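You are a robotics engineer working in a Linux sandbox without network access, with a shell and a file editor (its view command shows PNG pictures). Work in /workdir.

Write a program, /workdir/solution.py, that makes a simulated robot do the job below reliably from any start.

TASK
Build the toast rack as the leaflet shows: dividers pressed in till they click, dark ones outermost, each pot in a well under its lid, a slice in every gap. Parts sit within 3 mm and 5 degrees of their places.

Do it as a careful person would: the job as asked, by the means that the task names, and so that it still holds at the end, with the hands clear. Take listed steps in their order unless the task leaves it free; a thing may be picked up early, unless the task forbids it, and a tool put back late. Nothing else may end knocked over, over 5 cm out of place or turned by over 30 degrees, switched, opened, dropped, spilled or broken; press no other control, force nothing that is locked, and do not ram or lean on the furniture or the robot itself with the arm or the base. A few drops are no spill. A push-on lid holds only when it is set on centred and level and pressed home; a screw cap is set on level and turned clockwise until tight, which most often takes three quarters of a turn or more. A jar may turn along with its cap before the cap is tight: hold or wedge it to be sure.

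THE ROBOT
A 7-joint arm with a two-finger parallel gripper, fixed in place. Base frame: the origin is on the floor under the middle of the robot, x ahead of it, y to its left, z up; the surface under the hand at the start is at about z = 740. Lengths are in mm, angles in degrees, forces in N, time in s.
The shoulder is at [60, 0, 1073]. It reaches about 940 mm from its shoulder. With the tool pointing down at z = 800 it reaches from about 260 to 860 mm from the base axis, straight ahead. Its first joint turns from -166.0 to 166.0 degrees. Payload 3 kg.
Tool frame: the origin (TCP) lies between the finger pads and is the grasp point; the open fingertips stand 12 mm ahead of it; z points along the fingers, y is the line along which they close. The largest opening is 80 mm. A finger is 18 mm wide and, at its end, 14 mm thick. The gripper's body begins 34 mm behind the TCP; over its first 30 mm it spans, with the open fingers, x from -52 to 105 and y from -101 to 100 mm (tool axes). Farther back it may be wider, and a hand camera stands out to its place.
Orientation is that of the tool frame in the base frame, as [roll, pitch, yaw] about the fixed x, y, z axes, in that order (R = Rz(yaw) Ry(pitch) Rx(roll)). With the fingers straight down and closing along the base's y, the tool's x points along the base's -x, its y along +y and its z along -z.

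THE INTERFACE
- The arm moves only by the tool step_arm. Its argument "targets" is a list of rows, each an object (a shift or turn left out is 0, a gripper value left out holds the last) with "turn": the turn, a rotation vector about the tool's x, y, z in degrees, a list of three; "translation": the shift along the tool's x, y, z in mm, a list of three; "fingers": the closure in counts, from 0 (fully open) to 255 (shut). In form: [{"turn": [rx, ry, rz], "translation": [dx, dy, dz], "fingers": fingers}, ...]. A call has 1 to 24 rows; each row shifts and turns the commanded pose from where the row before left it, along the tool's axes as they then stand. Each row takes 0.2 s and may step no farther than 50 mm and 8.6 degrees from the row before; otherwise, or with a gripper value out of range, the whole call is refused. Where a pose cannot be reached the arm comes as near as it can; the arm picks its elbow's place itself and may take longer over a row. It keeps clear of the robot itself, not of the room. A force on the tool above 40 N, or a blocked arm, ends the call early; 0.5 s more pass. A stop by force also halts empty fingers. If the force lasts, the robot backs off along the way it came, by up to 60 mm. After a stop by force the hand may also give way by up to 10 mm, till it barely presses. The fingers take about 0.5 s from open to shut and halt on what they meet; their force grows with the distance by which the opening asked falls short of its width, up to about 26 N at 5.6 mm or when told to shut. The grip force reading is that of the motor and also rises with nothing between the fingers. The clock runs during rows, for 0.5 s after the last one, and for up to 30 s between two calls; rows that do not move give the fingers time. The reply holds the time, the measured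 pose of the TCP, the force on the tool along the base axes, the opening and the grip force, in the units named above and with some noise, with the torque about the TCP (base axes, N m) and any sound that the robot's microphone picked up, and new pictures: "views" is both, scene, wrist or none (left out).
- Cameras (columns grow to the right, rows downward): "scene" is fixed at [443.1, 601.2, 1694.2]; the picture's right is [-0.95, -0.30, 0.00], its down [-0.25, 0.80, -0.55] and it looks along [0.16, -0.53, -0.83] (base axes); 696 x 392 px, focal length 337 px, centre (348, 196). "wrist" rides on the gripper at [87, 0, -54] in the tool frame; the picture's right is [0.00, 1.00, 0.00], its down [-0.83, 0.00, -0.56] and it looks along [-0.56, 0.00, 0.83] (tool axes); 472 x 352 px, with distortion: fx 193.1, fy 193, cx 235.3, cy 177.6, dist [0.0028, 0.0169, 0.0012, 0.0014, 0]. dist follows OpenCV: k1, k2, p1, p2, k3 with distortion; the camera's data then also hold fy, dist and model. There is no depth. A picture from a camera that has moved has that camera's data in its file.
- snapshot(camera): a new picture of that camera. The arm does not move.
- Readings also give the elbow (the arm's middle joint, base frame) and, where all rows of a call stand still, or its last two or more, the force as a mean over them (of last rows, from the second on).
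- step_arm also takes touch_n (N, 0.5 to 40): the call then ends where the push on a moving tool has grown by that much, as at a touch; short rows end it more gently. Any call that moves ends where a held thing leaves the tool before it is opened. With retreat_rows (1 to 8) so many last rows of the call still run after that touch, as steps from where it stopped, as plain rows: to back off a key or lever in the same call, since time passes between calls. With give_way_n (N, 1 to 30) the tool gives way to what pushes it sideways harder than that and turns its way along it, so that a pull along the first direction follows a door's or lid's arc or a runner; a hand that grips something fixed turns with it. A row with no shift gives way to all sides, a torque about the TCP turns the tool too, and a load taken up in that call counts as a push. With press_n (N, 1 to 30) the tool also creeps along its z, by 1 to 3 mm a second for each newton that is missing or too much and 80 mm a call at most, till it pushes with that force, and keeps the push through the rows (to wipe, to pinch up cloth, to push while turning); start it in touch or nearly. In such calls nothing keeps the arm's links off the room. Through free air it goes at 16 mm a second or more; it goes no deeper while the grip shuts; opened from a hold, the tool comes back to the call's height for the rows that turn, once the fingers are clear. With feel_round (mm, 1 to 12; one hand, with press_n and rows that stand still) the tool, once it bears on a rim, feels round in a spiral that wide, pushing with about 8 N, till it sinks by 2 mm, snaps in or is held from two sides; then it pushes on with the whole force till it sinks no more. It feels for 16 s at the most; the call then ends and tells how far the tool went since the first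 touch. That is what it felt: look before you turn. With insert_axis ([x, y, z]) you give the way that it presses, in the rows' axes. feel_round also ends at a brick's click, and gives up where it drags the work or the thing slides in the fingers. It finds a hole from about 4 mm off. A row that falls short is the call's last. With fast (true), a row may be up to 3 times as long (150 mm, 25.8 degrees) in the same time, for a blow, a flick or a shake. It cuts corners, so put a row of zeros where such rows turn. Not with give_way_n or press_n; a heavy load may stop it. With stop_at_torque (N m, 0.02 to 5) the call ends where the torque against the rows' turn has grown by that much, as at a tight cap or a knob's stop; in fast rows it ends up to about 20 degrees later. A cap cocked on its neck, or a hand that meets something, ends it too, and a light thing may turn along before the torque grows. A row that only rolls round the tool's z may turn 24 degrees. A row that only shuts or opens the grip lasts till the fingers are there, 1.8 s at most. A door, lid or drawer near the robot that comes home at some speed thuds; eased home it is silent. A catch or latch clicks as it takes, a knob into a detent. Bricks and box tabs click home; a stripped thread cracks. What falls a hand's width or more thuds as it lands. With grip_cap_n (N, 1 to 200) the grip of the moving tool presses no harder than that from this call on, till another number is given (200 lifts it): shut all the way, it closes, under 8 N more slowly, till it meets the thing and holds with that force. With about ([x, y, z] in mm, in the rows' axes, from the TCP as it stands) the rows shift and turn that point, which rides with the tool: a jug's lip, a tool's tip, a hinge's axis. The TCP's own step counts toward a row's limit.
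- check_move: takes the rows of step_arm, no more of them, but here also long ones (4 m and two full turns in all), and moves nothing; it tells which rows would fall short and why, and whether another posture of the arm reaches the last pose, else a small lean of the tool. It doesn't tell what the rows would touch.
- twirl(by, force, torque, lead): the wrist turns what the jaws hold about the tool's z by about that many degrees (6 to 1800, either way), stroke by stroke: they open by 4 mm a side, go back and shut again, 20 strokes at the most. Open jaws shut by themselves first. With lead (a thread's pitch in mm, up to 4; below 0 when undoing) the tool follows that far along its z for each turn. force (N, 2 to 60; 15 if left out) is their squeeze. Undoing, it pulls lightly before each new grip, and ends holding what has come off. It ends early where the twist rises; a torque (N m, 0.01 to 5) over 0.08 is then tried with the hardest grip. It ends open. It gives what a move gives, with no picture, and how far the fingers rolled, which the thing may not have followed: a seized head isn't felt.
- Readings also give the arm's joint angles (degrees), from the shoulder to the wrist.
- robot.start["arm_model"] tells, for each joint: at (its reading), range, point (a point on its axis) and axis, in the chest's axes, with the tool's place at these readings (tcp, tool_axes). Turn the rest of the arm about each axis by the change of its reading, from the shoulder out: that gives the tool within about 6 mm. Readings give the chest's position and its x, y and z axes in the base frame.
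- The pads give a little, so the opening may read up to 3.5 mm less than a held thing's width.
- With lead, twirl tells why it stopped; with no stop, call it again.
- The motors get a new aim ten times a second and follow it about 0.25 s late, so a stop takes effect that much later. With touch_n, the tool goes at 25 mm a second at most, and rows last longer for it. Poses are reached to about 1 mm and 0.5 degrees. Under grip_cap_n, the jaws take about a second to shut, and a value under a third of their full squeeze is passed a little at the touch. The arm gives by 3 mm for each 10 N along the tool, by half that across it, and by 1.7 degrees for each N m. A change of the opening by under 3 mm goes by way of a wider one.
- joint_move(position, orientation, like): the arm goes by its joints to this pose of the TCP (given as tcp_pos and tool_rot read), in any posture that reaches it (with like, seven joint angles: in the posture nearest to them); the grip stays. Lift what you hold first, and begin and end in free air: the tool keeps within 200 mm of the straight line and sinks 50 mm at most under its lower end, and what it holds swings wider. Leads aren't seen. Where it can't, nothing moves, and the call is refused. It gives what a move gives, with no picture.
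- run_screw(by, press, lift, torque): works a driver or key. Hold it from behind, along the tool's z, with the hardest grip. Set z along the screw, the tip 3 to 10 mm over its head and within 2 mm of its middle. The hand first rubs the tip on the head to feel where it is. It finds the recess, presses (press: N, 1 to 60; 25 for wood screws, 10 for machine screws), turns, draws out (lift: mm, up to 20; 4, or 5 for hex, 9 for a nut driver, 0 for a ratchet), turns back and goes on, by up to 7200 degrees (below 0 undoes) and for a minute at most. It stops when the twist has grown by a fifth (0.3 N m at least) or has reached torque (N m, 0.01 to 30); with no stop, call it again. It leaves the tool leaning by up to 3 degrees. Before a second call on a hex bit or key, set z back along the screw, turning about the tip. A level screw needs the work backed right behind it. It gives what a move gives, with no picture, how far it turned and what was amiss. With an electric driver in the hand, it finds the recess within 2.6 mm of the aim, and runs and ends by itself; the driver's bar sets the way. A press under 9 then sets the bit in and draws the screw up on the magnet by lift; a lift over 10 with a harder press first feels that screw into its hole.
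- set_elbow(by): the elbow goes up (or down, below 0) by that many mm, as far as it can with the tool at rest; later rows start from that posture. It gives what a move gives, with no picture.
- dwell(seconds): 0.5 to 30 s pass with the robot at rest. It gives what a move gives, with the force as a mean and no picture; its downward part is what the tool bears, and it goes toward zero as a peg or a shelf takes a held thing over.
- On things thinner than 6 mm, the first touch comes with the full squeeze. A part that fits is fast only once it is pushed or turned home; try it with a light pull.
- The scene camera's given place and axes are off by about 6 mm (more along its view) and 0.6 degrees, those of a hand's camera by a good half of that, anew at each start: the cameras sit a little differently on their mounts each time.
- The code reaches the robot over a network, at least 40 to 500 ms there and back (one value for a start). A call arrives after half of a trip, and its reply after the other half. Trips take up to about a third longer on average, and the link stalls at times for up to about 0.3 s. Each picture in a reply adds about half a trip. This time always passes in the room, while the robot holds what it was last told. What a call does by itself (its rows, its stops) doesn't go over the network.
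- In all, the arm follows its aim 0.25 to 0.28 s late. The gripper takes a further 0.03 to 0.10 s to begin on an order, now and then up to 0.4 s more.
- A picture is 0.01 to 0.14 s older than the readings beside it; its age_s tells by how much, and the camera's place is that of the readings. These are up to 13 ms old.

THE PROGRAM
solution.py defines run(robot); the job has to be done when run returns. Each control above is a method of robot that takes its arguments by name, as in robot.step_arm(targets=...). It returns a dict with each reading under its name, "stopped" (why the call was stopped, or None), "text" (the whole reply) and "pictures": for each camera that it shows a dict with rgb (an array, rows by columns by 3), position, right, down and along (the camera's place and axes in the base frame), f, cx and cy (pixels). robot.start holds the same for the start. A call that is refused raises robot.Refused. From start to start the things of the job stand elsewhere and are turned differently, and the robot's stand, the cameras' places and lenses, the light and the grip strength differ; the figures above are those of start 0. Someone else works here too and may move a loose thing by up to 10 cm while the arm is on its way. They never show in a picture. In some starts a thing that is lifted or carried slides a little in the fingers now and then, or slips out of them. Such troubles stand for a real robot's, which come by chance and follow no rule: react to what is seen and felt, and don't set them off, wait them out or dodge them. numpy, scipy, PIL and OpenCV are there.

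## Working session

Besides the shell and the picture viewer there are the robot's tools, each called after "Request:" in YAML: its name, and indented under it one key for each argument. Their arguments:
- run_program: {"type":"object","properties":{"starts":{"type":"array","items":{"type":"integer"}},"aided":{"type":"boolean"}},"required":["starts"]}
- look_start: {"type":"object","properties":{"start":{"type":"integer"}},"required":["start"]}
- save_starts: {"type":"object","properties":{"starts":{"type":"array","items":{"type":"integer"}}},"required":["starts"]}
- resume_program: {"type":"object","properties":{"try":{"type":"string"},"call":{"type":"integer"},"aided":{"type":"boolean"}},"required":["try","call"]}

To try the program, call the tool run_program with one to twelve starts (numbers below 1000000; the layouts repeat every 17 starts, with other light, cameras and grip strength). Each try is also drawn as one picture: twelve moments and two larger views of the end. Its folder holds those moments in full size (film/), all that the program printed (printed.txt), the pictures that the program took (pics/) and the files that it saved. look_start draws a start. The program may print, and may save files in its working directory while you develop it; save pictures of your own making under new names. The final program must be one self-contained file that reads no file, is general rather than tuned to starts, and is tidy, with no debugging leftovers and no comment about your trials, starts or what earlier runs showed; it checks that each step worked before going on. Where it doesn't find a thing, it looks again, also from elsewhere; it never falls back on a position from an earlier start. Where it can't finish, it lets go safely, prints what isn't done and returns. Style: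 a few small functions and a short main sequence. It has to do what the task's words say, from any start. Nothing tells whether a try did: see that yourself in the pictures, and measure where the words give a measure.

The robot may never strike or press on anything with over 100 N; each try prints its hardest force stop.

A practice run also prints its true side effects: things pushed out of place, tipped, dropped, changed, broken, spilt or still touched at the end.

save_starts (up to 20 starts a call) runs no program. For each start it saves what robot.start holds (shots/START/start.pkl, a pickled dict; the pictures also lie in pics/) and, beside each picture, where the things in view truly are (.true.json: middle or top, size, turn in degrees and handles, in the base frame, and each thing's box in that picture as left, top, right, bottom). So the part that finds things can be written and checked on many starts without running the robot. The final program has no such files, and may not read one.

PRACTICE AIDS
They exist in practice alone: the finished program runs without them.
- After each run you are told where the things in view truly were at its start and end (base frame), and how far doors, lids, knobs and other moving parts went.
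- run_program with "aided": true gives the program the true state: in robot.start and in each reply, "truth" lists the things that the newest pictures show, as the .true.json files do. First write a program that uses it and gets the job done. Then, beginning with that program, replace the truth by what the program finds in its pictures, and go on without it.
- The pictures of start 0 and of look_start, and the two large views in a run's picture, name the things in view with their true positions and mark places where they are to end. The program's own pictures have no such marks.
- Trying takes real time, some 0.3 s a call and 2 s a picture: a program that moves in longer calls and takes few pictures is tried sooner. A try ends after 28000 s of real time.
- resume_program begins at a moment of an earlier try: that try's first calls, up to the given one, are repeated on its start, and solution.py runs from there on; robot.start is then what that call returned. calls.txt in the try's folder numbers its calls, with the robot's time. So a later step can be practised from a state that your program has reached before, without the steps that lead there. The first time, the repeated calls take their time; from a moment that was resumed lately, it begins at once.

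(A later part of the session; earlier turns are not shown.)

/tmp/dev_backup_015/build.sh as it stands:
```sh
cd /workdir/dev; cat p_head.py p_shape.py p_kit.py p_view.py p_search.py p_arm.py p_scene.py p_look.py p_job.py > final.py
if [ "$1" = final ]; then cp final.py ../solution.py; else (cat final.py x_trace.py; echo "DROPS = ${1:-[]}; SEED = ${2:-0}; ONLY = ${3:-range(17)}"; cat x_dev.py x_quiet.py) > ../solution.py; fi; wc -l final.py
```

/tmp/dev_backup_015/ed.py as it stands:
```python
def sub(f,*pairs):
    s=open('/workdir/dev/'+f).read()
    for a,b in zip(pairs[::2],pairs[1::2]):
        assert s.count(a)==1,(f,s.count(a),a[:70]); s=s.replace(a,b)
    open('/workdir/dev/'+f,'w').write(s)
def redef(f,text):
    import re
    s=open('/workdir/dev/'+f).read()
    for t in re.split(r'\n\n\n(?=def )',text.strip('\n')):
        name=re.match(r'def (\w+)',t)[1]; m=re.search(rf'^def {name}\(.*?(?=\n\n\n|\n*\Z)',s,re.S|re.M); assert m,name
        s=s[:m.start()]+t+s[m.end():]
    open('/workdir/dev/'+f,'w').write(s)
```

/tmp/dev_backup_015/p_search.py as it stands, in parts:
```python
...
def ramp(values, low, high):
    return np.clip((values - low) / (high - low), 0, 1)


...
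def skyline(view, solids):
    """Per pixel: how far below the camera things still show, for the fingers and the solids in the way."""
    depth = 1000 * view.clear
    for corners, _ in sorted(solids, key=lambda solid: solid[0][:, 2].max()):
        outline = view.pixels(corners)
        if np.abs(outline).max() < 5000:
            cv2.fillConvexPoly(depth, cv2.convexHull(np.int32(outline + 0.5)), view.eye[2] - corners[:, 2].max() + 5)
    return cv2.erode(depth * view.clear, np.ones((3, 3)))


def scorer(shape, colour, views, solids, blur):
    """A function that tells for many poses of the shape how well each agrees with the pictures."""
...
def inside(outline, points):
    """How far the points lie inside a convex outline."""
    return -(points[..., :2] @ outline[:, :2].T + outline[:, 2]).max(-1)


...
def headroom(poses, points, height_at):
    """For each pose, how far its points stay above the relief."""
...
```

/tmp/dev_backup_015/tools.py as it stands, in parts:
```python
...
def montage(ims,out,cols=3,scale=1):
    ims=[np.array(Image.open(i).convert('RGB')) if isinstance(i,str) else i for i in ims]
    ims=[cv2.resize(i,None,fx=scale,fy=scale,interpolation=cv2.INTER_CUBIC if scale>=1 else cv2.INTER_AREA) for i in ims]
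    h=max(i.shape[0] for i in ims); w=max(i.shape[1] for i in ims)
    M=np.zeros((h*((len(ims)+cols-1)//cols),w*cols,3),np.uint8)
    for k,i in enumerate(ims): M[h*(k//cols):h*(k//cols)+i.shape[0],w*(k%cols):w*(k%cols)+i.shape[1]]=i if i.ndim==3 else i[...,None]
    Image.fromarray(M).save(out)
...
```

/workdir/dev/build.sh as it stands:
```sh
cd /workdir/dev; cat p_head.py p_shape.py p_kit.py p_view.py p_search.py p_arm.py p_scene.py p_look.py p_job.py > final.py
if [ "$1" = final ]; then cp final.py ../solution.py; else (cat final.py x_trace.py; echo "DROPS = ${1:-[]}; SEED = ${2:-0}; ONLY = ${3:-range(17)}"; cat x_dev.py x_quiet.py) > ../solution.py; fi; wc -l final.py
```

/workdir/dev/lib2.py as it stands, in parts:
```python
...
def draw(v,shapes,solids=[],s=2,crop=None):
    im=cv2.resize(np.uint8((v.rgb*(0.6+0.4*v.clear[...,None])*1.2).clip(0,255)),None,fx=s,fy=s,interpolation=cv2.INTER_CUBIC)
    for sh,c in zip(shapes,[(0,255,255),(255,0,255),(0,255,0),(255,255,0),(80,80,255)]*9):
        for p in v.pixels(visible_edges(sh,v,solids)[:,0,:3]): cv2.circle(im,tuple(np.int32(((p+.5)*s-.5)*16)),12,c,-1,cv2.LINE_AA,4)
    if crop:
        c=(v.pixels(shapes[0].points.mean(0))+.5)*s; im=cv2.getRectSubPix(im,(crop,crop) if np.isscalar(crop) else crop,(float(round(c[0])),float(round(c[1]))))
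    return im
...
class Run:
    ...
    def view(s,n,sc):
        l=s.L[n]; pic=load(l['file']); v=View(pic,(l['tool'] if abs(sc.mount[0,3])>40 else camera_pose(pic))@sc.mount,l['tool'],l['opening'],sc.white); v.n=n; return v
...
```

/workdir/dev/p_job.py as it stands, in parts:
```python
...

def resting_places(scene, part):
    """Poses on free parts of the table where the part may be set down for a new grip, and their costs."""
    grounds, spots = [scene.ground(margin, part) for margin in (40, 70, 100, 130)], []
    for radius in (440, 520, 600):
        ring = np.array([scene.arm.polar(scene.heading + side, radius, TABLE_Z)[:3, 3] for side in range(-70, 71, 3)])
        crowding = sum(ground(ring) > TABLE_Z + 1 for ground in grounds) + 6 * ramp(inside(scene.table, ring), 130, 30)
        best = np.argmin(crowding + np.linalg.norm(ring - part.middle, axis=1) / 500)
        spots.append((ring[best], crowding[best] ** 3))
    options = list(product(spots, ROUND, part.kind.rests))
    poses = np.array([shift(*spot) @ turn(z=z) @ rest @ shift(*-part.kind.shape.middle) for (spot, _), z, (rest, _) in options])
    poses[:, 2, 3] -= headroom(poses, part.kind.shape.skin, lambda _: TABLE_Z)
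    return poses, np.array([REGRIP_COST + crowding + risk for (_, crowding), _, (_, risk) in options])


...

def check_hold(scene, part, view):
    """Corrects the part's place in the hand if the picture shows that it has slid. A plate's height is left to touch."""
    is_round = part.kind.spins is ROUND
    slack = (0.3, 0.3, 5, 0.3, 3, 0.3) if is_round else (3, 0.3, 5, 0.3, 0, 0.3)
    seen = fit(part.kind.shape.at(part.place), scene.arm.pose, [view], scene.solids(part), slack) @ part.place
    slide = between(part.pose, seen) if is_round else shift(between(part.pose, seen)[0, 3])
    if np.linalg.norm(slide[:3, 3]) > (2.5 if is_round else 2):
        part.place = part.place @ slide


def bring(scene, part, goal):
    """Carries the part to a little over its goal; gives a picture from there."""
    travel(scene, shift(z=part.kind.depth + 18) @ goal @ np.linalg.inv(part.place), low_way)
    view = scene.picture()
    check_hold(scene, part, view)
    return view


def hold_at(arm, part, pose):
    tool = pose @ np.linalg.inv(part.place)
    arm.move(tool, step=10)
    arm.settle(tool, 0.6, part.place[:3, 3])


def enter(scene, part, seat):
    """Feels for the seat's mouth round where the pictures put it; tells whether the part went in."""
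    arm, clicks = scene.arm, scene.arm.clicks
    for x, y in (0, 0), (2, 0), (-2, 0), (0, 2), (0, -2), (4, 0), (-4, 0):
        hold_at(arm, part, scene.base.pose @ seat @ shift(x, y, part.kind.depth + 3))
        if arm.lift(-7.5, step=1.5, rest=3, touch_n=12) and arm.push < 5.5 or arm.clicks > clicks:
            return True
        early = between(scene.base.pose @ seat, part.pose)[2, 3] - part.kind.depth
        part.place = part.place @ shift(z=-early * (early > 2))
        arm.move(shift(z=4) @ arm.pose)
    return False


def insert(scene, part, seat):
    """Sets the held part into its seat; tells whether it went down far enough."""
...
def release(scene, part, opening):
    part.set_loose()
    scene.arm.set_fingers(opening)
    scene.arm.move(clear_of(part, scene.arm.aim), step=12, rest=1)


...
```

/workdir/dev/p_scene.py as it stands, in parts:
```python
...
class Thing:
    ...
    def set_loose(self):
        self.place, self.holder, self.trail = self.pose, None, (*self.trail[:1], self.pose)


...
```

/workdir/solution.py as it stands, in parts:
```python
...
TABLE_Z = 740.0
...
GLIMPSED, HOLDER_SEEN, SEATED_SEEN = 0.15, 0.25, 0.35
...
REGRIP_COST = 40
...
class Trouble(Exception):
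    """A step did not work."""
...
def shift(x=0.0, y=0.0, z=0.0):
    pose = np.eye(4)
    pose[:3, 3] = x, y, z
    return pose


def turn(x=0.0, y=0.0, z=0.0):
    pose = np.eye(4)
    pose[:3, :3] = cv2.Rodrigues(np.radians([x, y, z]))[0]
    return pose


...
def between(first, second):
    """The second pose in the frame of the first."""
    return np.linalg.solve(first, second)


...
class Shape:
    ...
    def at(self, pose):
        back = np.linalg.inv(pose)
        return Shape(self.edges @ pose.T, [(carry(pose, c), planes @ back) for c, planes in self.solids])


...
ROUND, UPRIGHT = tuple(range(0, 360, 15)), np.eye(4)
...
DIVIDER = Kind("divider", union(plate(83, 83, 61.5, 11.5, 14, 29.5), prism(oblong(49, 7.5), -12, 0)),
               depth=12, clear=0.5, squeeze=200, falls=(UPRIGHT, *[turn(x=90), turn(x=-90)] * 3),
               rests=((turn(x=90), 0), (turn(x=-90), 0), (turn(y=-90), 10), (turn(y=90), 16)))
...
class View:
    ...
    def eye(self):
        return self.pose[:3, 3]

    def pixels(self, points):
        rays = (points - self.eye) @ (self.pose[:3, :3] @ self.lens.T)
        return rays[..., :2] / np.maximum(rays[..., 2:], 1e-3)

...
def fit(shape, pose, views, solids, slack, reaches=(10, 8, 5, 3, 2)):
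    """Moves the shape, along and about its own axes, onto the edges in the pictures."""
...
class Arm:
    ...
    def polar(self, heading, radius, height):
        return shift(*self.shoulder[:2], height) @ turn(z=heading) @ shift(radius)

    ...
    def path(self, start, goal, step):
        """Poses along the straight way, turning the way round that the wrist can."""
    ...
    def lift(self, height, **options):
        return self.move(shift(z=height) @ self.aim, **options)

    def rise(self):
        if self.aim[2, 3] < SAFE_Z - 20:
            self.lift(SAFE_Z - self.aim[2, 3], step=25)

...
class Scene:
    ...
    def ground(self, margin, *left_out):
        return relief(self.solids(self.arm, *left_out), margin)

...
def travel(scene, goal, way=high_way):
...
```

```bash
cd /workdir/dev && cat > /tmp/e.py <<'EOF'
import sys; sys.path.insert(0,'/workdir/dev')
from ed import *
sub('p_search.py','''        outline = view.pixels(corners)
        if np.abs(outline).max() < 5000:
            cv2.fillConvexPoly(depth, cv2.convexHull(np.int32(outline + 0.5)), view.eye[2] - corners[:, 2].max() + 5)
''','''        outline, below = view.pixels(corners), view.eye[2] - corners[:, 2].max()
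        if below > 0 and np.abs(outline).max() < 5000:
            cv2.fillConvexPoly(depth, cv2.convexHull(np.int32(outline + 0.5)), below + 5)
''')
redef('p_job.py','''
def check_hold(scene, part, view):
    """Corrects the part's place in the hand if the picture shows that it has slid. A plate's height is left to touch."""
    is_round, shape, solids = part.kind.spins is ROUND, part.kind.shape.at(part.place), scene.solids(part)
    slack = (0.3, 0.3, 5, 0.3, 3, 0.3) if is_round else (3, 0.3, 5, 0.3, 0, 0.3)
    seen = fit(shape, scene.arm.pose, [view], solids, slack)
    if part.kind is DIVIDER and scorer(shape, part.colour, [view], solids, 1)(seen[None])[0] < GLIMPSED / 2:
        raise Trouble("it has slid too far in the fingers")
    slide = between(part.pose, seen @ part.place)
    slide = slide if is_round else shift(slide[0, 3])
    if np.linalg.norm(slide[:3, 3]) > (2.5 if is_round else 2):
        part.place = part.place @ slide


def let_go(scene, part):
    """Ends a move that went wrong: what is still held is set down, on a free spot if the arm gets there."""
    arm = scene.arm
    with suppress(Trouble):
        if arm.held_width:
            spot, _ = min(free_spots(scene, part), key=lambda option: option[1])
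            travel(scene, shift(*(spot - part.middle)[:2]) @ arm.aim, low_way)
    with suppress(Trouble):
        if arm.held_width:
            arm.lift(TABLE_Z - arm.aim[2, 3], step=5, touch_n=3)
            release(scene, part, arm.opening + 9)
    if part.holder is arm:
        part.set_loose()
    arm.rise()


def resting_places(scene, part):
    """Poses in which the part may be set down for a new grip, and their costs."""
    options = list(product(free_spots(scene, part), ROUND, part.kind.rests))
    poses = np.array([shift(*spot) @ turn(z=z) @ rest @ shift(*-part.kind.shape.middle) for (spot, _), z, (rest, _) in options])
    poses[:, 2, 3] -= headroom(poses, part.kind.shape.skin, lambda _: TABLE_Z)
    return poses, np.array([REGRIP_COST + crowding + risk for (_, crowding), _, (_, risk) in options])
''')
sub('p_job.py','''def resting_places(''','''def free_spots(scene, part):
    """Open places on the table at three distances from the robot, each with a cost for its crowding."""
    grounds = [scene.ground(margin, part) for margin in (40, 70, 100, 130)]
    for radius in (440, 520, 600):
        ring = np.array([scene.arm.polar(scene.heading + side, radius, TABLE_Z)[:3, 3] for side in range(-70, 71, 3)])
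        crowding = sum(ground(ring) > TABLE_Z + 1 for ground in grounds) + 6 * ramp(inside(scene.table, ring), 130, 30)
        best = np.argmin(crowding + np.linalg.norm(ring - part.middle, axis=1) / 500)
        yield ring[best], crowding[best] ** 3


def resting_places(''')
EOF
python3 /tmp/e.py; bash build.sh "[]" 0 "range(17)"; python3 -c "import ast;ast.parse(open('/workdir/solution.py').read())"
```

```text
1336 final.py
```

Request:
run_program:
  starts: [18,25,27,34,36,37,38,39]
  aided: true

```text
start 18: the program ran to its end; ended at 796 s after 440 calls; force stops 0; side effects: none; picture: runs/016_start18/film.png
truly, at the start (base frame, mm): marble base middle [504.0, -259.0, 753.0], turned 18.0 degrees; jam pot middle [785.0, 348.0, 764.0], turned 34.0 degrees; jam pot lid middle [666.0, 373.0, 754.0], turned -42.0 degrees; honey pot middle [506.0, 144.0, 764.0], turned -49.0 degrees; honey pot lid middle [800.0, -164.0, 754.0], turned -8.0 degrees; toast slice middle [571.0, -432.0, 804.0], turned -5.0 degrees; toast slice middle [568.0, -467.0, 804.0], turned -5.0 degrees; toast slice middle [565.0, -503.0, 804.0], turned -5.0 degrees; toast slice middle [562.0, -539.0, 804.0], turned -5.0 degrees; toast slice middle [559.0, -575.0, 804.0], turned -5.0 degrees; toast slice middle [556.0, -611.0, 804.0], turned -5.0 degrees; end divider middle [715.0, 206.0, 789.0], turned -90.0 degrees; rack divider middle [715.0, 278.0, 789.0], turned -90.0 degrees; rack divider middle [715.0, 242.0, 789.0], turned -90.0 degrees; rack divider middle [715.0, 170.0, 789.0], turned -90.0 degrees; rack divider middle [715.0, 98.0, 789.0], turned -90.0 degrees
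truly, at the end (base frame, mm): marble base middle [504.0, -259.0, 753.0], turned 18.0 degrees; jam pot middle [648.0, -212.0, 776.0], turned 24.0 degrees; jam pot lid middle [649.0, -213.0, 807.0], turned -87.0 degrees; honey pot middle [361.0, -305.0, 776.0], turned -68.0 degrees; honey pot lid middle [362.0, -306.0, 807.0], turned -9.0 degrees; toast slice middle [419.0, -287.0, 818.0], turned -72.0 degrees; toast slice middle [591.0, -232.0, 818.0], turned -72.0 degrees; toast slice middle [454.0, -276.0, 818.0], turned -72.0 degrees; toast slice middle [555.0, -243.0, 818.0], turned -71.0 degrees; toast slice middle [487.0, -264.0, 818.0], turned -72.0 degrees; toast slice middle [522.0, -252.0, 818.0], turned -72.0 degrees; rack divider middle [572.0, -237.0, 791.0], turned -162.0 degrees; rack divider middle [538.0, -248.0, 791.0], turned -162.0 degrees; rack divider middle [504.0, -259.0, 791.0], turned -162.0 degrees; rack divider middle [470.0, -270.0, 791.0], turned -162.0 degrees; rack divider middle [436.0, -281.0, 791.0], turned -162.0 degrees

start 25: the program ran to its end; ended at 808 s after 436 calls; force stops 0; side effects: none; picture: runs/016_start25/film.png
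truly, at the start (base frame, mm): marble base middle [516.0, -217.0, 753.0], turned 9.0 degrees; jam pot middle [547.0, 271.0, 764.0], turned 68.0 degrees; jam pot lid middle [717.0, -75.0, 754.0], turned 81.0 degrees; honey pot middle [531.0, -66.0, 764.0], turned 53.0 degrees; honey pot lid middle [518.0, 49.0, 764.0], turned 144.0 degrees; toast slice middle [575.0, -476.0, 804.0], turned 5.0 degrees; toast slice middle [579.0, -512.0, 804.0], turned 5.0 degrees; toast slice middle [582.0, -548.0, 804.0], turned 5.0 degrees; toast slice middle [585.0, -584.0, 804.0], turned 5.0 degrees; toast slice middle [588.0, -620.0, 804.0], turned 5.0 degrees; toast slice middle [591.0, -655.0, 804.0], turned 5.0 degrees; end divider middle [656.0, 157.0, 789.0], turned -88.0 degrees; rack divider middle [654.0, 229.0, 789.0], turned -88.0 degrees; rack divider middle [655.0, 193.0, 789.0], turned -88.0 degrees; rack divider middle [657.0, 121.0, 789.0], turned -88.0 degrees; rack divider middle [660.0, 49.0, 789.0], turned -88.0 degrees
truly, at the end (base frame, mm): marble base middle [516.0, -217.0, 753.0], turned 9.0 degrees; jam pot middle [666.0, -194.0, 776.0], turned 39.0 degrees; jam pot lid middle [666.0, -193.0, 807.0], turned 69.0 degrees; honey pot middle [366.0, -241.0, 776.0], turned 40.0 degrees; honey pot lid middle [367.0, -241.0, 807.0], turned 124.0 degrees; toast slice middle [427.0, -231.0, 818.0], turned -81.0 degrees; toast slice middle [463.0, -225.0, 818.0], turned -81.0 degrees; toast slice middle [605.0, -203.0, 818.0], turned -81.0 degrees; toast slice middle [498.0, -221.0, 818.0], turned -81.0 degrees; toast slice middle [568.0, -209.0, 818.0], turned -81.0 degrees; toast slice middle [533.0, -213.0, 818.0], turned -81.0 degrees; rack divider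 middle [587.0, -206.0, 791.0], turned -171.0 degrees; rack divider middle [551.0, -211.0, 791.0], turned -171.0 degrees; rack divider middle [516.0, -217.0, 791.0], turned -171.0 degrees; rack divider middle [480.0, -223.0, 791.0], turned -171.0 degrees; rack divider middle [444.0, -228.0, 791.0], turned -171.0 degrees

start 27: the program ran to its end; ended at 556 s after 176 calls; force stops 0; side effects: none; picture: runs/016_start27/film.png
truly, at the start (base frame, mm): marble base middle [598.0, -233.0, 753.0], turned 178.0 degrees; jam pot middle [482.0, 163.0, 769.0], turned -147.0 degrees; jam pot lid middle [551.0, 296.0, 754.0], turned 154.0 degrees; honey pot middle [493.0, 76.0, 771.0], turned -171.0 degrees; honey pot lid middle [730.0, -50.0, 754.0], turned -99.0 degrees; toast slice middle [604.0, -480.0, 804.0], turned -13.0 degrees; toast slice middle [596.0, -515.0, 804.0], turned -13.0 degrees; toast slice middle [587.0, -550.0, 804.0], turned -13.0 degrees; toast slice middle [579.0, -585.0, 804.0], turned -13.0 degrees; toast slice middle [571.0, -620.0, 804.0], turned -13.0 degrees; toast slice middle [563.0, -655.0, 804.0], turned -13.0 degrees; end divider middle [665.0, 156.0, 789.0], turned -90.0 degrees; rack divider middle [665.0, 228.0, 789.0], turned -90.0 degrees; rack divider middle [665.0, 192.0, 789.0], turned -90.0 degrees; rack divider middle [665.0, 120.0, 789.0], turned -90.0 degrees; rack divider middle [665.0, 48.0, 789.0], turned -90.0 degrees
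truly, at the end (base frame, mm): marble base middle [597.0, -233.0, 753.0], turned 179.0 degrees; jam pot middle [482.0, 163.0, 769.0], turned -147.0 degrees; jam pot lid middle [551.0, 296.0, 754.0], turned 154.0 degrees; honey pot middle [493.0, 76.0, 771.0], turned -171.0 degrees; end divider middle [666.0, 156.0, 789.0], turned -90.0 degrees; rack divider middle [665.0, 228.0, 789.0], turned -90.0 degrees; rack divider middle [665.0, 192.0, 789.0], turned -90.0 degrees; rack divider middle [572.0, 151.0, 756.0], turned -90.0 degrees; rack divider middle [525.0, -231.0, 791.0], turned 178.0 degrees; end divider middle [665.0, 84.0, 789.0], turned -90.0 degrees; divider board middle [610.0, 120.0, 752.0], turned -90.0 degrees

start 34: the program ran to its end; ended at 904 s after 445 calls; force stops 0; side effects: none; picture: runs/016_start34/film.png
truly, at the start (base frame, mm): marble base middle [606.0, -27.0, 753.0], turned -95.0 degrees; jam pot middle [799.0, 283.0, 764.0], turned -14.0 degrees; jam pot lid middle [724.0, 80.0, 754.0], turned -84.0 degrees; honey pot middle [693.0, 502.0, 764.0], turned -178.0 degrees; honey pot lid middle [571.0, 420.0, 764.0], turned -107.0 degrees; toast slice middle [625.0, -288.0, 804.0], turned -14.0 degrees; toast slice middle [616.0, -322.0, 804.0], turned -14.0 degrees; toast slice middle [607.0, -357.0, 804.0], turned -14.0 degrees; toast slice middle [598.0, -392.0, 804.0], turned -14.0 degrees; toast slice middle [589.0, -427.0, 804.0], turned -14.0 degrees; toast slice middle [580.0, -462.0, 804.0], turned -14.0 degrees; end divider middle [715.0, 356.0, 789.0], turned -90.0 degrees; rack divider middle [715.0, 428.0, 789.0], turned -90.0 degrees; rack divider middle [715.0, 392.0, 789.0], turned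 -90.0 degrees; rack divider middle [715.0, 320.0, 789.0], turned -90.0 degrees; rack divider middle [715.0, 248.0, 789.0], turned -90.0 degrees
truly, at the end (base frame, mm): marble base middle [606.0, -27.0, 753.0], turned -95.0 degrees; jam pot lid middle [620.0, 123.0, 807.0], turned -80.0 degrees; honey pot middle [594.0, -178.0, 776.0], turned 41.0 degrees; honey pot lid middle [595.0, -178.0, 807.0], turned 144.0 degrees; toast slice middle [615.0, 62.0, 818.0], turned -4.0 degrees; toast slice middle [611.0, 28.0, 818.0], turned -5.0 degrees; toast slice middle [608.0, -10.0, 818.0], turned -5.0 degrees; toast slice middle [606.0, -46.0, 818.0], turned -5.0 degrees; toast slice middle [603.0, -82.0, 818.0], turned -5.0 degrees; toast slice middle [599.0, -117.0, 818.0], turned -5.0 degrees; rack divider middle [603.0, -63.0, 791.0], turned -95.0 degrees; rack divider middle [600.0, -99.0, 791.0], turned -95.0 degrees; end divider middle [597.0, -135.0, 791.0], turned -95.0 degrees; ribbed bread board middle [603.0, -375.0, 758.0], turned -104.0 degrees; orange napkin middle [870.0, -236.0, 747.0], its own corners [[738.0, -276.0, 741.0], [995.0, -285.0, 741.0], [1001.0, -152.0, 741.0], [739.0, -178.0, 741.0]], 46% lying open

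start 36: the program ran to its end; ended at 817 s after 310 calls; force stops 2, the hardest at 40 N; side effects: none; picture: runs/016_start36/film.png
truly, at the start (base frame, mm): marble base middle [584.0, -28.0, 753.0], turned -81.0 degrees; jam pot middle [620.0, 500.0, 764.0], turned 94.0 degrees; jam pot lid middle [463.0, 329.0, 754.0], turned -33.0 degrees; honey pot middle [479.0, 237.0, 764.0], turned -127.0 degrees; honey pot lid middle [569.0, 276.0, 764.0], turned -5.0 degrees; toast slice middle [563.0, -283.0, 804.0], turned 5.0 degrees; toast slice middle [567.0, -319.0, 804.0], turned 5.0 degrees; toast slice middle [570.0, -354.0, 804.0], turned 5.0 degrees; toast slice middle [573.0, -390.0, 804.0], turned 5.0 degrees; toast slice middle [576.0, -426.0, 804.0], turned 5.0 degrees; toast slice middle [579.0, -462.0, 804.0], turned 5.0 degrees; end divider middle [665.0, 356.0, 789.0], turned -90.0 degrees; rack divider middle [665.0, 428.0, 789.0], turned -90.0 degrees; rack divider middle [665.0, 392.0, 789.0], turned -90.0 degrees; rack divider middle [665.0, 320.0, 789.0], turned -90.0 degrees; rack divider middle [665.0, 248.0, 789.0], turned -90.0 degrees
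truly, at the end (base frame, mm): marble base middle [584.0, -28.0, 753.0], turned -81.0 degrees; jam pot middle [620.0, 500.0, 764.0], turned 94.0 degrees; jam pot lid middle [463.0, 329.0, 754.0], turned -33.0 degrees; honey pot middle [479.0, 237.0, 764.0], turned -127.0 degrees; honey pot lid middle [569.0, 276.0, 764.0], turned -5.0 degrees; toast slice middle [563.0, -283.0, 804.0], turned 5.0 degrees; toast slice middle [567.0, -319.0, 804.0], turned 5.0 degrees; toast slice middle [570.0, -354.0, 804.0], turned 5.0 degrees; toast slice middle [573.0, -390.0, 804.0], turned 5.0 degrees; toast slice middle [576.0, -426.0, 804.0], turned 5.0 degrees; toast slice middle [579.0, -462.0, 804.0], turned 5.0 degrees; end divider middle [665.0, 356.0, 789.0], turned -90.0 degrees; rack divider middle [558.0, 121.0, 772.0], turned -44.0 degrees; rack divider middle [578.0, 7.0, 791.0], turned -81.0 degrees; rack divider middle [584.0, -28.0, 791.0], turned -81.0 degrees; rack divider middle [589.0, -64.0, 791.0], turned -81.0 degrees

start 37: the program ran to its end; ended at 816 s after 418 calls; force stops 0; side effects: none; picture: runs/016_start37/film.png
truly, at the start (base frame, mm): marble base middle [488.0, -163.0, 753.0], turned -133.0 degrees; jam pot middle [462.0, 245.0, 764.0], turned -33.0 degrees; jam pot lid middle [591.0, 375.0, 754.0], turned 41.0 degrees; honey pot middle [709.0, -84.0, 764.0], turned 88.0 degrees; honey pot lid middle [750.0, 9.0, 754.0], turned -73.0 degrees; toast slice middle [530.0, -435.0, 804.0], turned 7.0 degrees; toast slice middle [534.0, -470.0, 804.0], turned 7.0 degrees; toast slice middle [539.0, -506.0, 804.0], turned 7.0 degrees; toast slice middle [543.0, -542.0, 804.0], turned 7.0 degrees; toast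 slice middle [547.0, -578.0, 804.0], turned 7.0 degrees; toast slice middle [551.0, -613.0, 804.0], turned 7.0 degrees; end divider middle [665.0, 206.0, 789.0], turned -90.0 degrees; rack divider middle [665.0, 278.0, 789.0], turned -90.0 degrees; rack divider middle [665.0, 242.0, 789.0], turned -90.0 degrees; rack divider middle [665.0, 170.0, 789.0], turned -90.0 degrees; rack divider middle [665.0, 98.0, 789.0], turned -90.0 degrees
truly, at the end (base frame, mm): marble base middle [487.0, -163.0, 753.0], turned -133.0 degrees; jam pot middle [591.0, -53.0, 776.0], turned -29.0 degrees; jam pot lid middle [591.0, -52.0, 807.0], turned 22.0 degrees; honey pot middle [384.0, -272.0, 776.0], turned 127.0 degrees; honey pot lid middle [384.0, -271.0, 807.0], turned -168.0 degrees; toast slice middle [548.0, -97.0, 818.0], turned -43.0 degrees; toast slice middle [524.0, -126.0, 818.0], turned -44.0 degrees; toast slice middle [500.0, -149.0, 818.0], turned -43.0 degrees; toast slice middle [476.0, -175.0, 818.0], turned -43.0 degrees; toast slice middle [452.0, -203.0, 818.0], turned -43.0 degrees; toast slice middle [426.0, -229.0, 818.0], turned -43.0 degrees; end divider middle [561.0, -84.0, 791.0], turned -133.0 degrees; rack divider middle [537.0, -110.0, 791.0], turned -133.0 degrees; rack divider middle [512.0, -137.0, 791.0], turned -133.0 degrees; rack divider middle [487.0, -163.0, 791.0], turned -134.0 degrees; rack divider middle [463.0, -189.0, 791.0], turned -133.0 degrees

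start 38: the program ran to its end; ended at 849 s after 415 calls; force stops 0; side effects: none; picture: runs/016_start38/film.png
truly, at the start (base frame, mm): marble base middle [590.0, -183.0, 753.0], turned -179.0 degrees; jam pot middle [625.0, 210.0, 774.0], turned 167.0 degrees; jam pot lid middle [835.0, 334.0, 754.0], turned 14.0 degrees; honey pot middle [557.0, -37.0, 764.0], turned 72.0 degrees; honey pot lid middle [717.0, 328.0, 754.0], turned 8.0 degrees; toast slice middle [622.0, -437.0, 804.0], turned 11.0 degrees; toast slice middle [629.0, -472.0, 804.0], turned 11.0 degrees; toast slice middle [636.0, -508.0, 804.0], turned 11.0 degrees; toast slice middle [643.0, -543.0, 804.0], turned 11.0 degrees; toast slice middle [650.0, -578.0, 804.0], turned 11.0 degrees; toast slice middle [657.0, -614.0, 804.0], turned 11.0 degrees; end divider middle [765.0, 206.0, 789.0], turned -90.0 degrees; rack divider middle [765.0, 278.0, 789.0], turned -90.0 degrees; rack divider middle [765.0, 242.0, 789.0], turned -90.0 degrees; rack divider middle [765.0, 170.0, 789.0], turned -90.0 degrees; rack divider middle [765.0, 98.0, 789.0], turned -90.0 degrees
truly, at the end (base frame, mm): marble base middle [589.0, -183.0, 753.0], turned -179.0 degrees; jam pot middle [740.0, -182.0, 776.0], turned 137.0 degrees; jam pot lid middle [741.0, -181.0, 807.0], turned -28.0 degrees; honey pot middle [438.0, -186.0, 776.0], turned 3.0 degrees; honey pot lid middle [438.0, -186.0, 807.0], turned -93.0 degrees; toast slice middle [499.0, -185.0, 818.0], turned -89.0 degrees; toast slice middle [536.0, -184.0, 818.0], turned -89.0 degrees; toast slice middle [679.0, -183.0, 818.0], turned -89.0 degrees; toast slice middle [571.0, -183.0, 818.0], turned -89.0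 degrees; toast slice middle [642.0, -182.0, 818.0], turned -89.0 degrees; toast slice middle [607.0, -183.0, 818.0], turned 91.0 degrees; end divider middle [697.0, -181.0, 791.0], turned -179.0 degrees; rack divider middle [661.0, -182.0, 791.0], turned -179.0 degrees; rack divider middle [625.0, -183.0, 791.0], turned -179.0 degrees; rack divider middle [589.0, -183.0, 791.0], turned -179.0 degrees; rack divider middle [553.0, -184.0, 791.0], turned -179.0 degrees

start 39: the program ran to its end; ended at 1058 s after 536 calls; force stops 0; side effects: none; picture: runs/016_start39/film.png
truly, at the start (base frame, mm): marble base middle [594.0, -40.0, 753.0], turned -95.0 degrees; jam pot middle [515.0, 420.0, 764.0], turned 81.0 degrees; jam pot lid middle [541.0, 349.0, 759.0], turned -73.0 degrees; honey pot middle [687.0, 510.0, 764.0], turned -39.0 degrees; honey pot lid middle [741.0, -34.0, 754.0], turned -67.0 degrees; toast slice middle [623.0, -288.0, 804.0], turned 1.0 degrees; toast slice middle [624.0, -324.0, 804.0], turned 1.0 degrees; toast slice middle [625.0, -360.0, 804.0], turned 1.0 degrees; toast slice middle [626.0, -396.0, 804.0], turned 1.0 degrees; toast slice middle [627.0, -432.0, 804.0], turned 1.0 degrees; toast slice middle [628.0, -468.0, 804.0], turned 1.0 degrees; end divider middle [715.0, 356.0, 789.0], turned -90.0 degrees; rack divider middle [715.0, 428.0, 789.0], turned -90.0 degrees; rack divider middle [715.0, 392.0, 789.0], turned -90.0 degrees; rack divider middle [715.0, 320.0, 789.0], turned -90.0 degrees; rack divider middle [715.0, 248.0, 789.0], turned -90.0 degrees
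truly, at the end (base frame, mm): marble base middle [594.0, -40.0, 753.0], turned -95.0 degrees; jam pot middle [607.0, 110.0, 776.0], turned 102.0 degrees; jam pot lid middle [606.0, 111.0, 807.0], turned -64.0 degrees; honey pot middle [582.0, -191.0, 776.0], turned -170.0 degrees; honey pot lid middle [581.0, -189.0, 807.0], turned -127.0 degrees; toast slice middle [601.0, 51.0, 818.0], turned -5.0 degrees; toast slice middle [599.0, 15.0, 818.0], turned -4.0 degrees; toast slice middle [596.0, -22.0, 818.0], turned -4.0 degrees; toast slice middle [592.0, -58.0, 818.0], turned -5.0 degrees; toast slice middle [590.0, -94.0, 818.0], turned -5.0 degrees; toast slice middle [587.0, -129.0, 818.0], turned -5.0 degrees; end divider middle [602.0, 68.0, 791.0], turned -95.0 degrees; rack divider middle [591.0, -76.0, 791.0], turned -95.0 degrees; rack divider middle [588.0, -111.0, 791.0], turned -95.0 degrees; end divider middle [585.0, -147.0, 791.0], turned -95.0 degrees; ribbed bread board middle [625.0, -378.0, 758.0], turned -89.0 degrees
```

```bash
cd /workdir/dev; python3 ev.py 016 | sed 's/ post \[[^]]*\]//g; s/ views.*//' | cut -c1-190 | grep -v "plan .* lean [0-2]\?0 .* lean [0-2]\?0 up \[-\?0 -\?0 1\]" | head -90
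```

```text
== 016_start18 The toast rack is built.  div 5 0.5mm 0d pot 2 0.9mm 0d lid 2 1.6mm 0d toa 6 1.7mm 1d x[-0.4 -1.2 -0.7 -0.5 0.5 1.1] y[0.5 1.1 1.2 -0.6 0.3 1.3]
    419 #74 find_holder white base 0.83 [504 -259 766] -71.9 4s
    435 #71 insert jam pot False [-0.8 -0.6 9.5] clicks 7 5s
    455 #78 examine jam pot 1.00 err [0.4 -1.6 0] tilt 0/0 [648 -212 776]
== 016_start25 The toast rack is built.  div 5 0.7mm 0d pot 2 1.1mm 0d lid 2 0.9mm 0d toa 6 1.4mm 0d x[0.1 0.4 -0.1 -1.1 -0.2 1.3] y[-0.1 0.4 0.1 -0.4 -1.4 -0.6]
    471 #96 examine honey lid 0.91 err [0.3 -0.6 -0.4] tilt 2/0 [517 49 764]
    471 #99 plan honey lid w 15.5 at [0 0 27.5] pick [518 49 777] lean 2 place [366 -240 820] lean 0 up [0 0 1]
    656 #144 find_holder white base 0.70 [515 -217 766] -81.1 3s
    686 #149 plan toast slice w 15.5 at [0 0 104] pick [591 -655 856] lean 40 place [533 -214 870] lean 40 up [0 0 1]
    723 #154 find_holder white base 0.59 [515 -217 766] -81.2 3s
    749 #151 insert toast slice False [-0.3 -2.1 53.4] clicks 7 3s
    771 #158 examine toast slice 1.00 err [0.5 0.1 -0.2] tilt 0/90 [530 -211 818]
== 016_start27 Not in place: light divider, light divider, light divider, d  div 1 0.4mm 0d pot 0 lid 0 toa 0
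   light divider: it slipped out of the fingers
    202 #26 examine light divider 0.91 err [0.4 0.2 -0.3] tilt 90/90 [572 151 756]
    202 #29 plan light divider None
   light divider: the hand cannot get at it
    226 #31 examine light divider 0.93 err [0.3 0.2 -0.2] tilt 90/90 [572 151 756]
    226 #34 plan light divider None
   light divider: the hand cannot get at it
    249 #36 examine light divider 0.92 err [0.2 0.2 -0.4] tilt 90/90 [572 151 756]
    249 #39 plan light divider None
   light divider: the hand cannot get at it
    271 #41 examine light divider 0.92 err [0 0.2 -0.2] tilt 90/90 [572 151 756]
    271 #44 plan light divider None
   light divider: the hand cannot get at it
    292 #46 examine light divider 0.95 err [-0 0.2 -0.2] tilt 90/90 [572 151 756]
    292 #49 plan light divider None
   light divider: the hand cannot get at it
    316 #51 examine light divider 0.93 err [0.1 0.2 -0.4] tilt 90/90 [572 151 756]
    316 #54 plan light divider None
   light divider: the hand cannot get at it
    340 #56 examine light divider 0.94 err [0.1 0.2 -0.1] tilt 90/90 [572 151 756]
    340 #59 plan light divider None
   light divider: the hand cannot get at it
    364 #61 examine light divider 0.93 err [0.2 0.2 -0.3] tilt 90/90 [572 151 756]
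    364 #64 plan light divider None
   light divider: the hand cannot get at it
    389 #66 examine light divider 0.91 err [0.1 0.2 -0.2] tilt 90/90 [572 151 756]
    389 #69 plan light divider None
   light divider: the hand cannot get at it
    414 #71 examine light divider 0.94 err [0.1 0.2 -0.1] tilt 90/90 [572 151 756]
    414 #74 plan light divider None
   light divider: the hand cannot get at it
    439 #76 examine light divider 0.89 err [0.3 0.2 -0.2] tilt 90/90 [572 151 756]
    439 #79 plan light divider None
   light divider: the hand cannot get at it
    466 #81 examine light divider 0.93 err [0.2 0.2 -0.2] tilt 90/90 [572 151 756]
    466 #84 plan light divider None
   light divider: the hand cannot get at it
    492 #86 examine light divider 0.97 err [0.2 0.2 -0.1] tilt 90/90 [572 151 756]
    492 #89 plan light divider None
   light divider: the hand cannot get at it
    518 #91 examine light divider 0.96 err [0.2 0.2 -0.1] tilt 90/90 [572 151 756]
    518 #94 plan light divider None
   light divider: the hand cannot get at it
    543 #96 examine light divider 0.95 err [0.2 0.2 -0.1] tilt 90/90 [572 151 756]
    543 #99 plan light divider None
   light divider: the hand cannot get at it
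   the light divider cannot be brought to its place
== 016_start34 The toast rack is built.  div 5 0.6mm 1d pot 2 1.3mm 0d lid 2 2.2mm 0d toa 6 2.1mm 1d x[1.2 0.2 0.5 1.7 1.8 0.9] y[0.6 -1.2 0.9 0.9 1.1 0.3]
    418 #71 find_holder white base 1.13 [606 -27 766] -4.6 4s
    503 #84 find_holder white base 1.14 [606 -27 766] -4.7 4s
   jam lid: it is not where it was
    637 #104 examine honey lid 1.07 err [0.3 -0 -0.7] tilt 2/0 [571 420 763]
    637 #107 plan honey lid w 15.5 at [0 0 27.5] pick [571 419 777] lean 2 place [594 -177 820] lean 0 up [0 0 1]
== 016_start36 Not in place: light divider, dark divider, dark divider, jam  div 4 12.1mm 70d pot 0 lid 0 toa 0
   light divider: it slipped out of the fingers
    267 #42 examine light divider 0.91 err [-0.5 -2.1 1] tilt 73/69 [573 48 780]
    267 #45 plan light divider None
    287 press [573.6 48.9 805.9] 0.0 4
    290 #46 drag light divider [555 116 780] 4s
    304 #47 examine light divider 0.96 err [-0.3 -0.3 1] tilt 72/69 [573 49 781]
    304 #50 plan light divider None
    322 press [572.8 49.3 805.6] -0.1 4
    325 #51 drag light divider [523 98 781] 3s
    339 #52 examine light divider 0.88 err [-0.6 -0.6 0.4] tilt 73/69 [573 48 780]
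    339 #55 plan light divider None
    360 press [573.1 47.6 806] -0.3 4
    363 #56 drag light divider [591 116 780] 5s
    377 #59 judge light divider 0.19 moved [0.3 2.3 -0.7] err [0.1 -3.3 9.8] tilt 14/69
    377 #57 examine light divider 1.01 err [-0.1 -0.4 1.2] tilt 72/69 [573 49 781]
    377 #60 plan light divider None
    397 press [573.4 48.6 806.1] -0.4 4
    400 #61 drag light divider [538 109 781] 4s
    414 #62 examine light divider 0.92 err [-0.5 -0.3 1] tilt 72/69 [573 49 781]
    414 #65 plan light divider None
    435 press [572.8 48.7 805.4] 1.0 4
    438 #66 drag light divider [555 116 781] 4s
    453 #67 examine light divider 0.98 err [-0.2 -0.2 1.3] tilt 73/69 [573 49 781]
```

```bash
cd /workdir/dev && python3 ev.py 016_start36 | sed 's/ post \[[^]]*\]//g; s/ views.*//' | cut -c1-150 | tail -n +24 | grep -v "plan.*None" | head -30;  python3 ev.py 016_start37,016_start38,016_start39 | sed 's/ post \[[^]]*\]//g; s/ views.*//' | cut -c1-190 | grep -v "plan .* lean [0-2]\?0 .* lean [0-2]\?0 up \[-\?0 -\?0 1\]"; python3 - <<'EOF'
from lib2 import *
ims=[]
for nm,n in ('016_start27',26),('016_start36',42):
    r=Run(nm); sc,p,V=r.at(n); sc2,p2,_=r.at(n+3)
    ims+=[draw(v,[p2.kind.shape.at(p2.pose)],sc2.solids(p2),s=1.5,crop=(460,400)) for v in V[:3]]
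montage(ims,'../pics/b.png',3,1)
EOF
```

```text
    453 #67 examine light divider 0.98 err [-0.2 -0.2 1.3] tilt 73/69 [573 49 781]
    474 press [572.7 49.3 805.4] 0.6 4
    477 #71 drag light divider [555 116 781] 4s
    491 #74 judge light divider 0.20 moved [1.4 -2.4 -1.1] err [-0.9 -9.2 8.8] tilt 1/69
    491 #72 examine light divider 0.99 err [-0.3 -0.2 1] tilt 73/69 [573 49 781]
    512 press [572.4 50 805.4] 0.0 4
    515 #76 drag light divider [538 110 781] 4s
    529 #77 examine light divider 0.97 err [0.1 -0.2 1.1] tilt 72/70 [573 49 781]
    551 press [572.6 49.8 805] 0.9 4
    554 #81 drag light divider [573 119 781] 5s
    568 #82 examine light divider 1.02 err [0.1 -0.3 0.8] tilt 72/70 [573 49 781]
    590 press [574.5 49.8 793.9] -1.4 4
    592 #86 drag light divider [563 88 781] 4s
    606 #87 examine light divider 0.89 err [0.6 -0.2 0.4] tilt 90/90 [574 50 772]
    626 press [572.6 51.1 790.6] 0.8 4
    628 #91 drag light divider [554 84 772] 4s
    645 #92 examine light divider 0.99 err [-0.2 -0.2 -0.1] tilt 90/90 [565 68 772]
    666 press [564.1 68.3 790.3] 1.2 4
    667 #96 drag light divider [585 103 772] 4s
    682 #97 examine light divider 1.07 err [0.2 -0.2 -0.3] tilt 90/90 [565 69 772]
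    702 press [564.9 69.7 790.3] 0.2 4
    704 #101 drag light divider [545 104 772] 5s
    720 #102 examine light divider 1.01 err [0.3 -0.2 0.9] tilt 90/90 [551 97 772]
    741 press [549.4 97.5 794.2] -0.2 4
    743 #106 drag light divider [541 136 772] 4s
    757 #107 examine light divider 1.02 err [0.6 -0.2 0.8] tilt 90/90 [548 112 772]
    778 press [547.5 112.6 790.2] -0.2 4
    780 #111 drag light divider [576 141 772] 4s
    793 #112 examine light divider 1.04 err [-0.1 -0.9 0.8] tilt 91/90 [557 120 771]
    815 press [556.9 120.5 790.3] 2.3 4
== 016_start37 The toast rack is built.  div 5 1.0mm 1d pot 2 1.4mm 0d lid 2 2.4mm 0d toa 6 2.5mm 1d x[-0.4 1.8 -0 0.1 1.7 0.4] y[0.1 1.7 -1.1 -1.7 -0.9 -0.1]
    768 #147 examine toast slice 1.00 err [-1.6 -0.4 0.5] tilt 0/90 [451 -202 818]
== 016_start38 The toast rack is built.  div 5 0.6mm 0d pot 2 1.6mm 0d lid 2 1.2mm 0d toa 6 1.6mm 0d x[0.4 0.1 1.6 -0.3 -0.1 0.3] y[0 -1 0 -0 1 0]
    353 #63 examine jam pot 1.09 err [0.9 -0.1 -0.9] tilt 3/0 [625 211 773]
    353 #66 plan jam pot w 48 at [0 0 45] pick [625 210 794] lean 3 place [740 -181 797] lean 0 up [0 0 1]
    685 #144 find_holder white base 0.74 [589 -183 766] -89.0 3s
    712 #149 plan toast slice w 15.5 at [38 0 88] pick [620 -621 840] lean 30 place [500 185 828] lean 30 up [0 0 1]
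    772 #152 examine toast slice 0.73 err [0.5 0.2 0.5] tilt 0/90 [464 175 793]
    798 #155 examine toast slice 0.68 err [0.6 0.4 0.5] tilt 0/90 [465 176 793]
== 016_start39 The toast rack is built.  div 5 1.5mm 1d pot 2 1.3mm 0d lid 2 1.4mm 0d toa 6 1.6mm 1d x[-1 0.2 0.4 -0.4 0.7 0.8] y[-1.3 -1.2 -0.1 0.1 0.1 -0.7]
   light divider: it slipped out of the fingers
    246 #37 examine light divider 0.73 err [-0.2 -0.6 0.2] tilt 71/73 [600 175 764]
    272 #40 examine light divider 0.69 err [-0.2 -0.4 0.3] tilt 71/73 [600 175 764]
    272 #43 plan light divider w 73.5 at [-6 13 24.75] pick [594 179 776] lean 29 place [393 -294 788] lean 60 up [-1 0 0]
   light divider: the fingers did not close on it
    317 #44 examine light divider 0.80 err [-0.1 -0.4 0.3] tilt 72/75 [599 182 763]
    344 #47 examine light divider 0.71 err [0 0 0.5] tilt 73/75 [599 182 763]
    344 #50 plan light divider w 73.5 at [-6 13 24.75] pick [593 185 776] lean 5 place [401 -486 759] lean 0 up [0 1 0]
   light divider: the fingers did not close on it
    384 #52 examine light divider 0.95 err [-0.6 -0.9 0.6] tilt 106/105 [599 188 755]
    384 #55 plan light divider None
    404 press [600.1 188 774.3] -0.3 3
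    409 #56 drag light divider [464 224 755] 5s
    423 #57 examine light divider 0.97 err [-0.4 -0.2 0.7] tilt 90/90 [509 212 746]
    423 #60 plan light divider w 73.5 at [-6 13 24.75] pick [503 213 759] lean 30 place [401 298 776] lean 60 up [1 0 0]
    476 #62 examine light divider 0.66 err [-0.5 0.1 -0.5] tilt 90/90 [392 289 782]
    507 #65 examine light divider 0.73 err [-0.5 0.1 -0.5] tilt 90/90 [392 289 782]
    507 #68 plan light divider w 11.5 at [-5 0 63] pick [365 316 776] lean 60 place [592 -3 829] lean 30 up [0 0 1]
    743 #118 find_holder white base 1.19 [593 -40 766] -4.6 3s
    785 #123 examine jam lid 1.02 err [0.5 0 -0.6] tilt 24/23 [542 349 759]
    785 #126 plan jam lid w 15.5 at [0 0 27.5] pick [536 349 771] lean 24 place [606 111 820] lean 0 up [0 0 1]
    849 #140 check_hold honey lid err [1.3 -0.1 2.8] tilt 2/0 slid [-1.2 -0 3.9] w 14.4
   honey lid: it slipped out of the fingers
    862 #143 examine honey lid 1.00 err [0.4 -1.2 -0.2] tilt 0/0 [581 -190 807]
```

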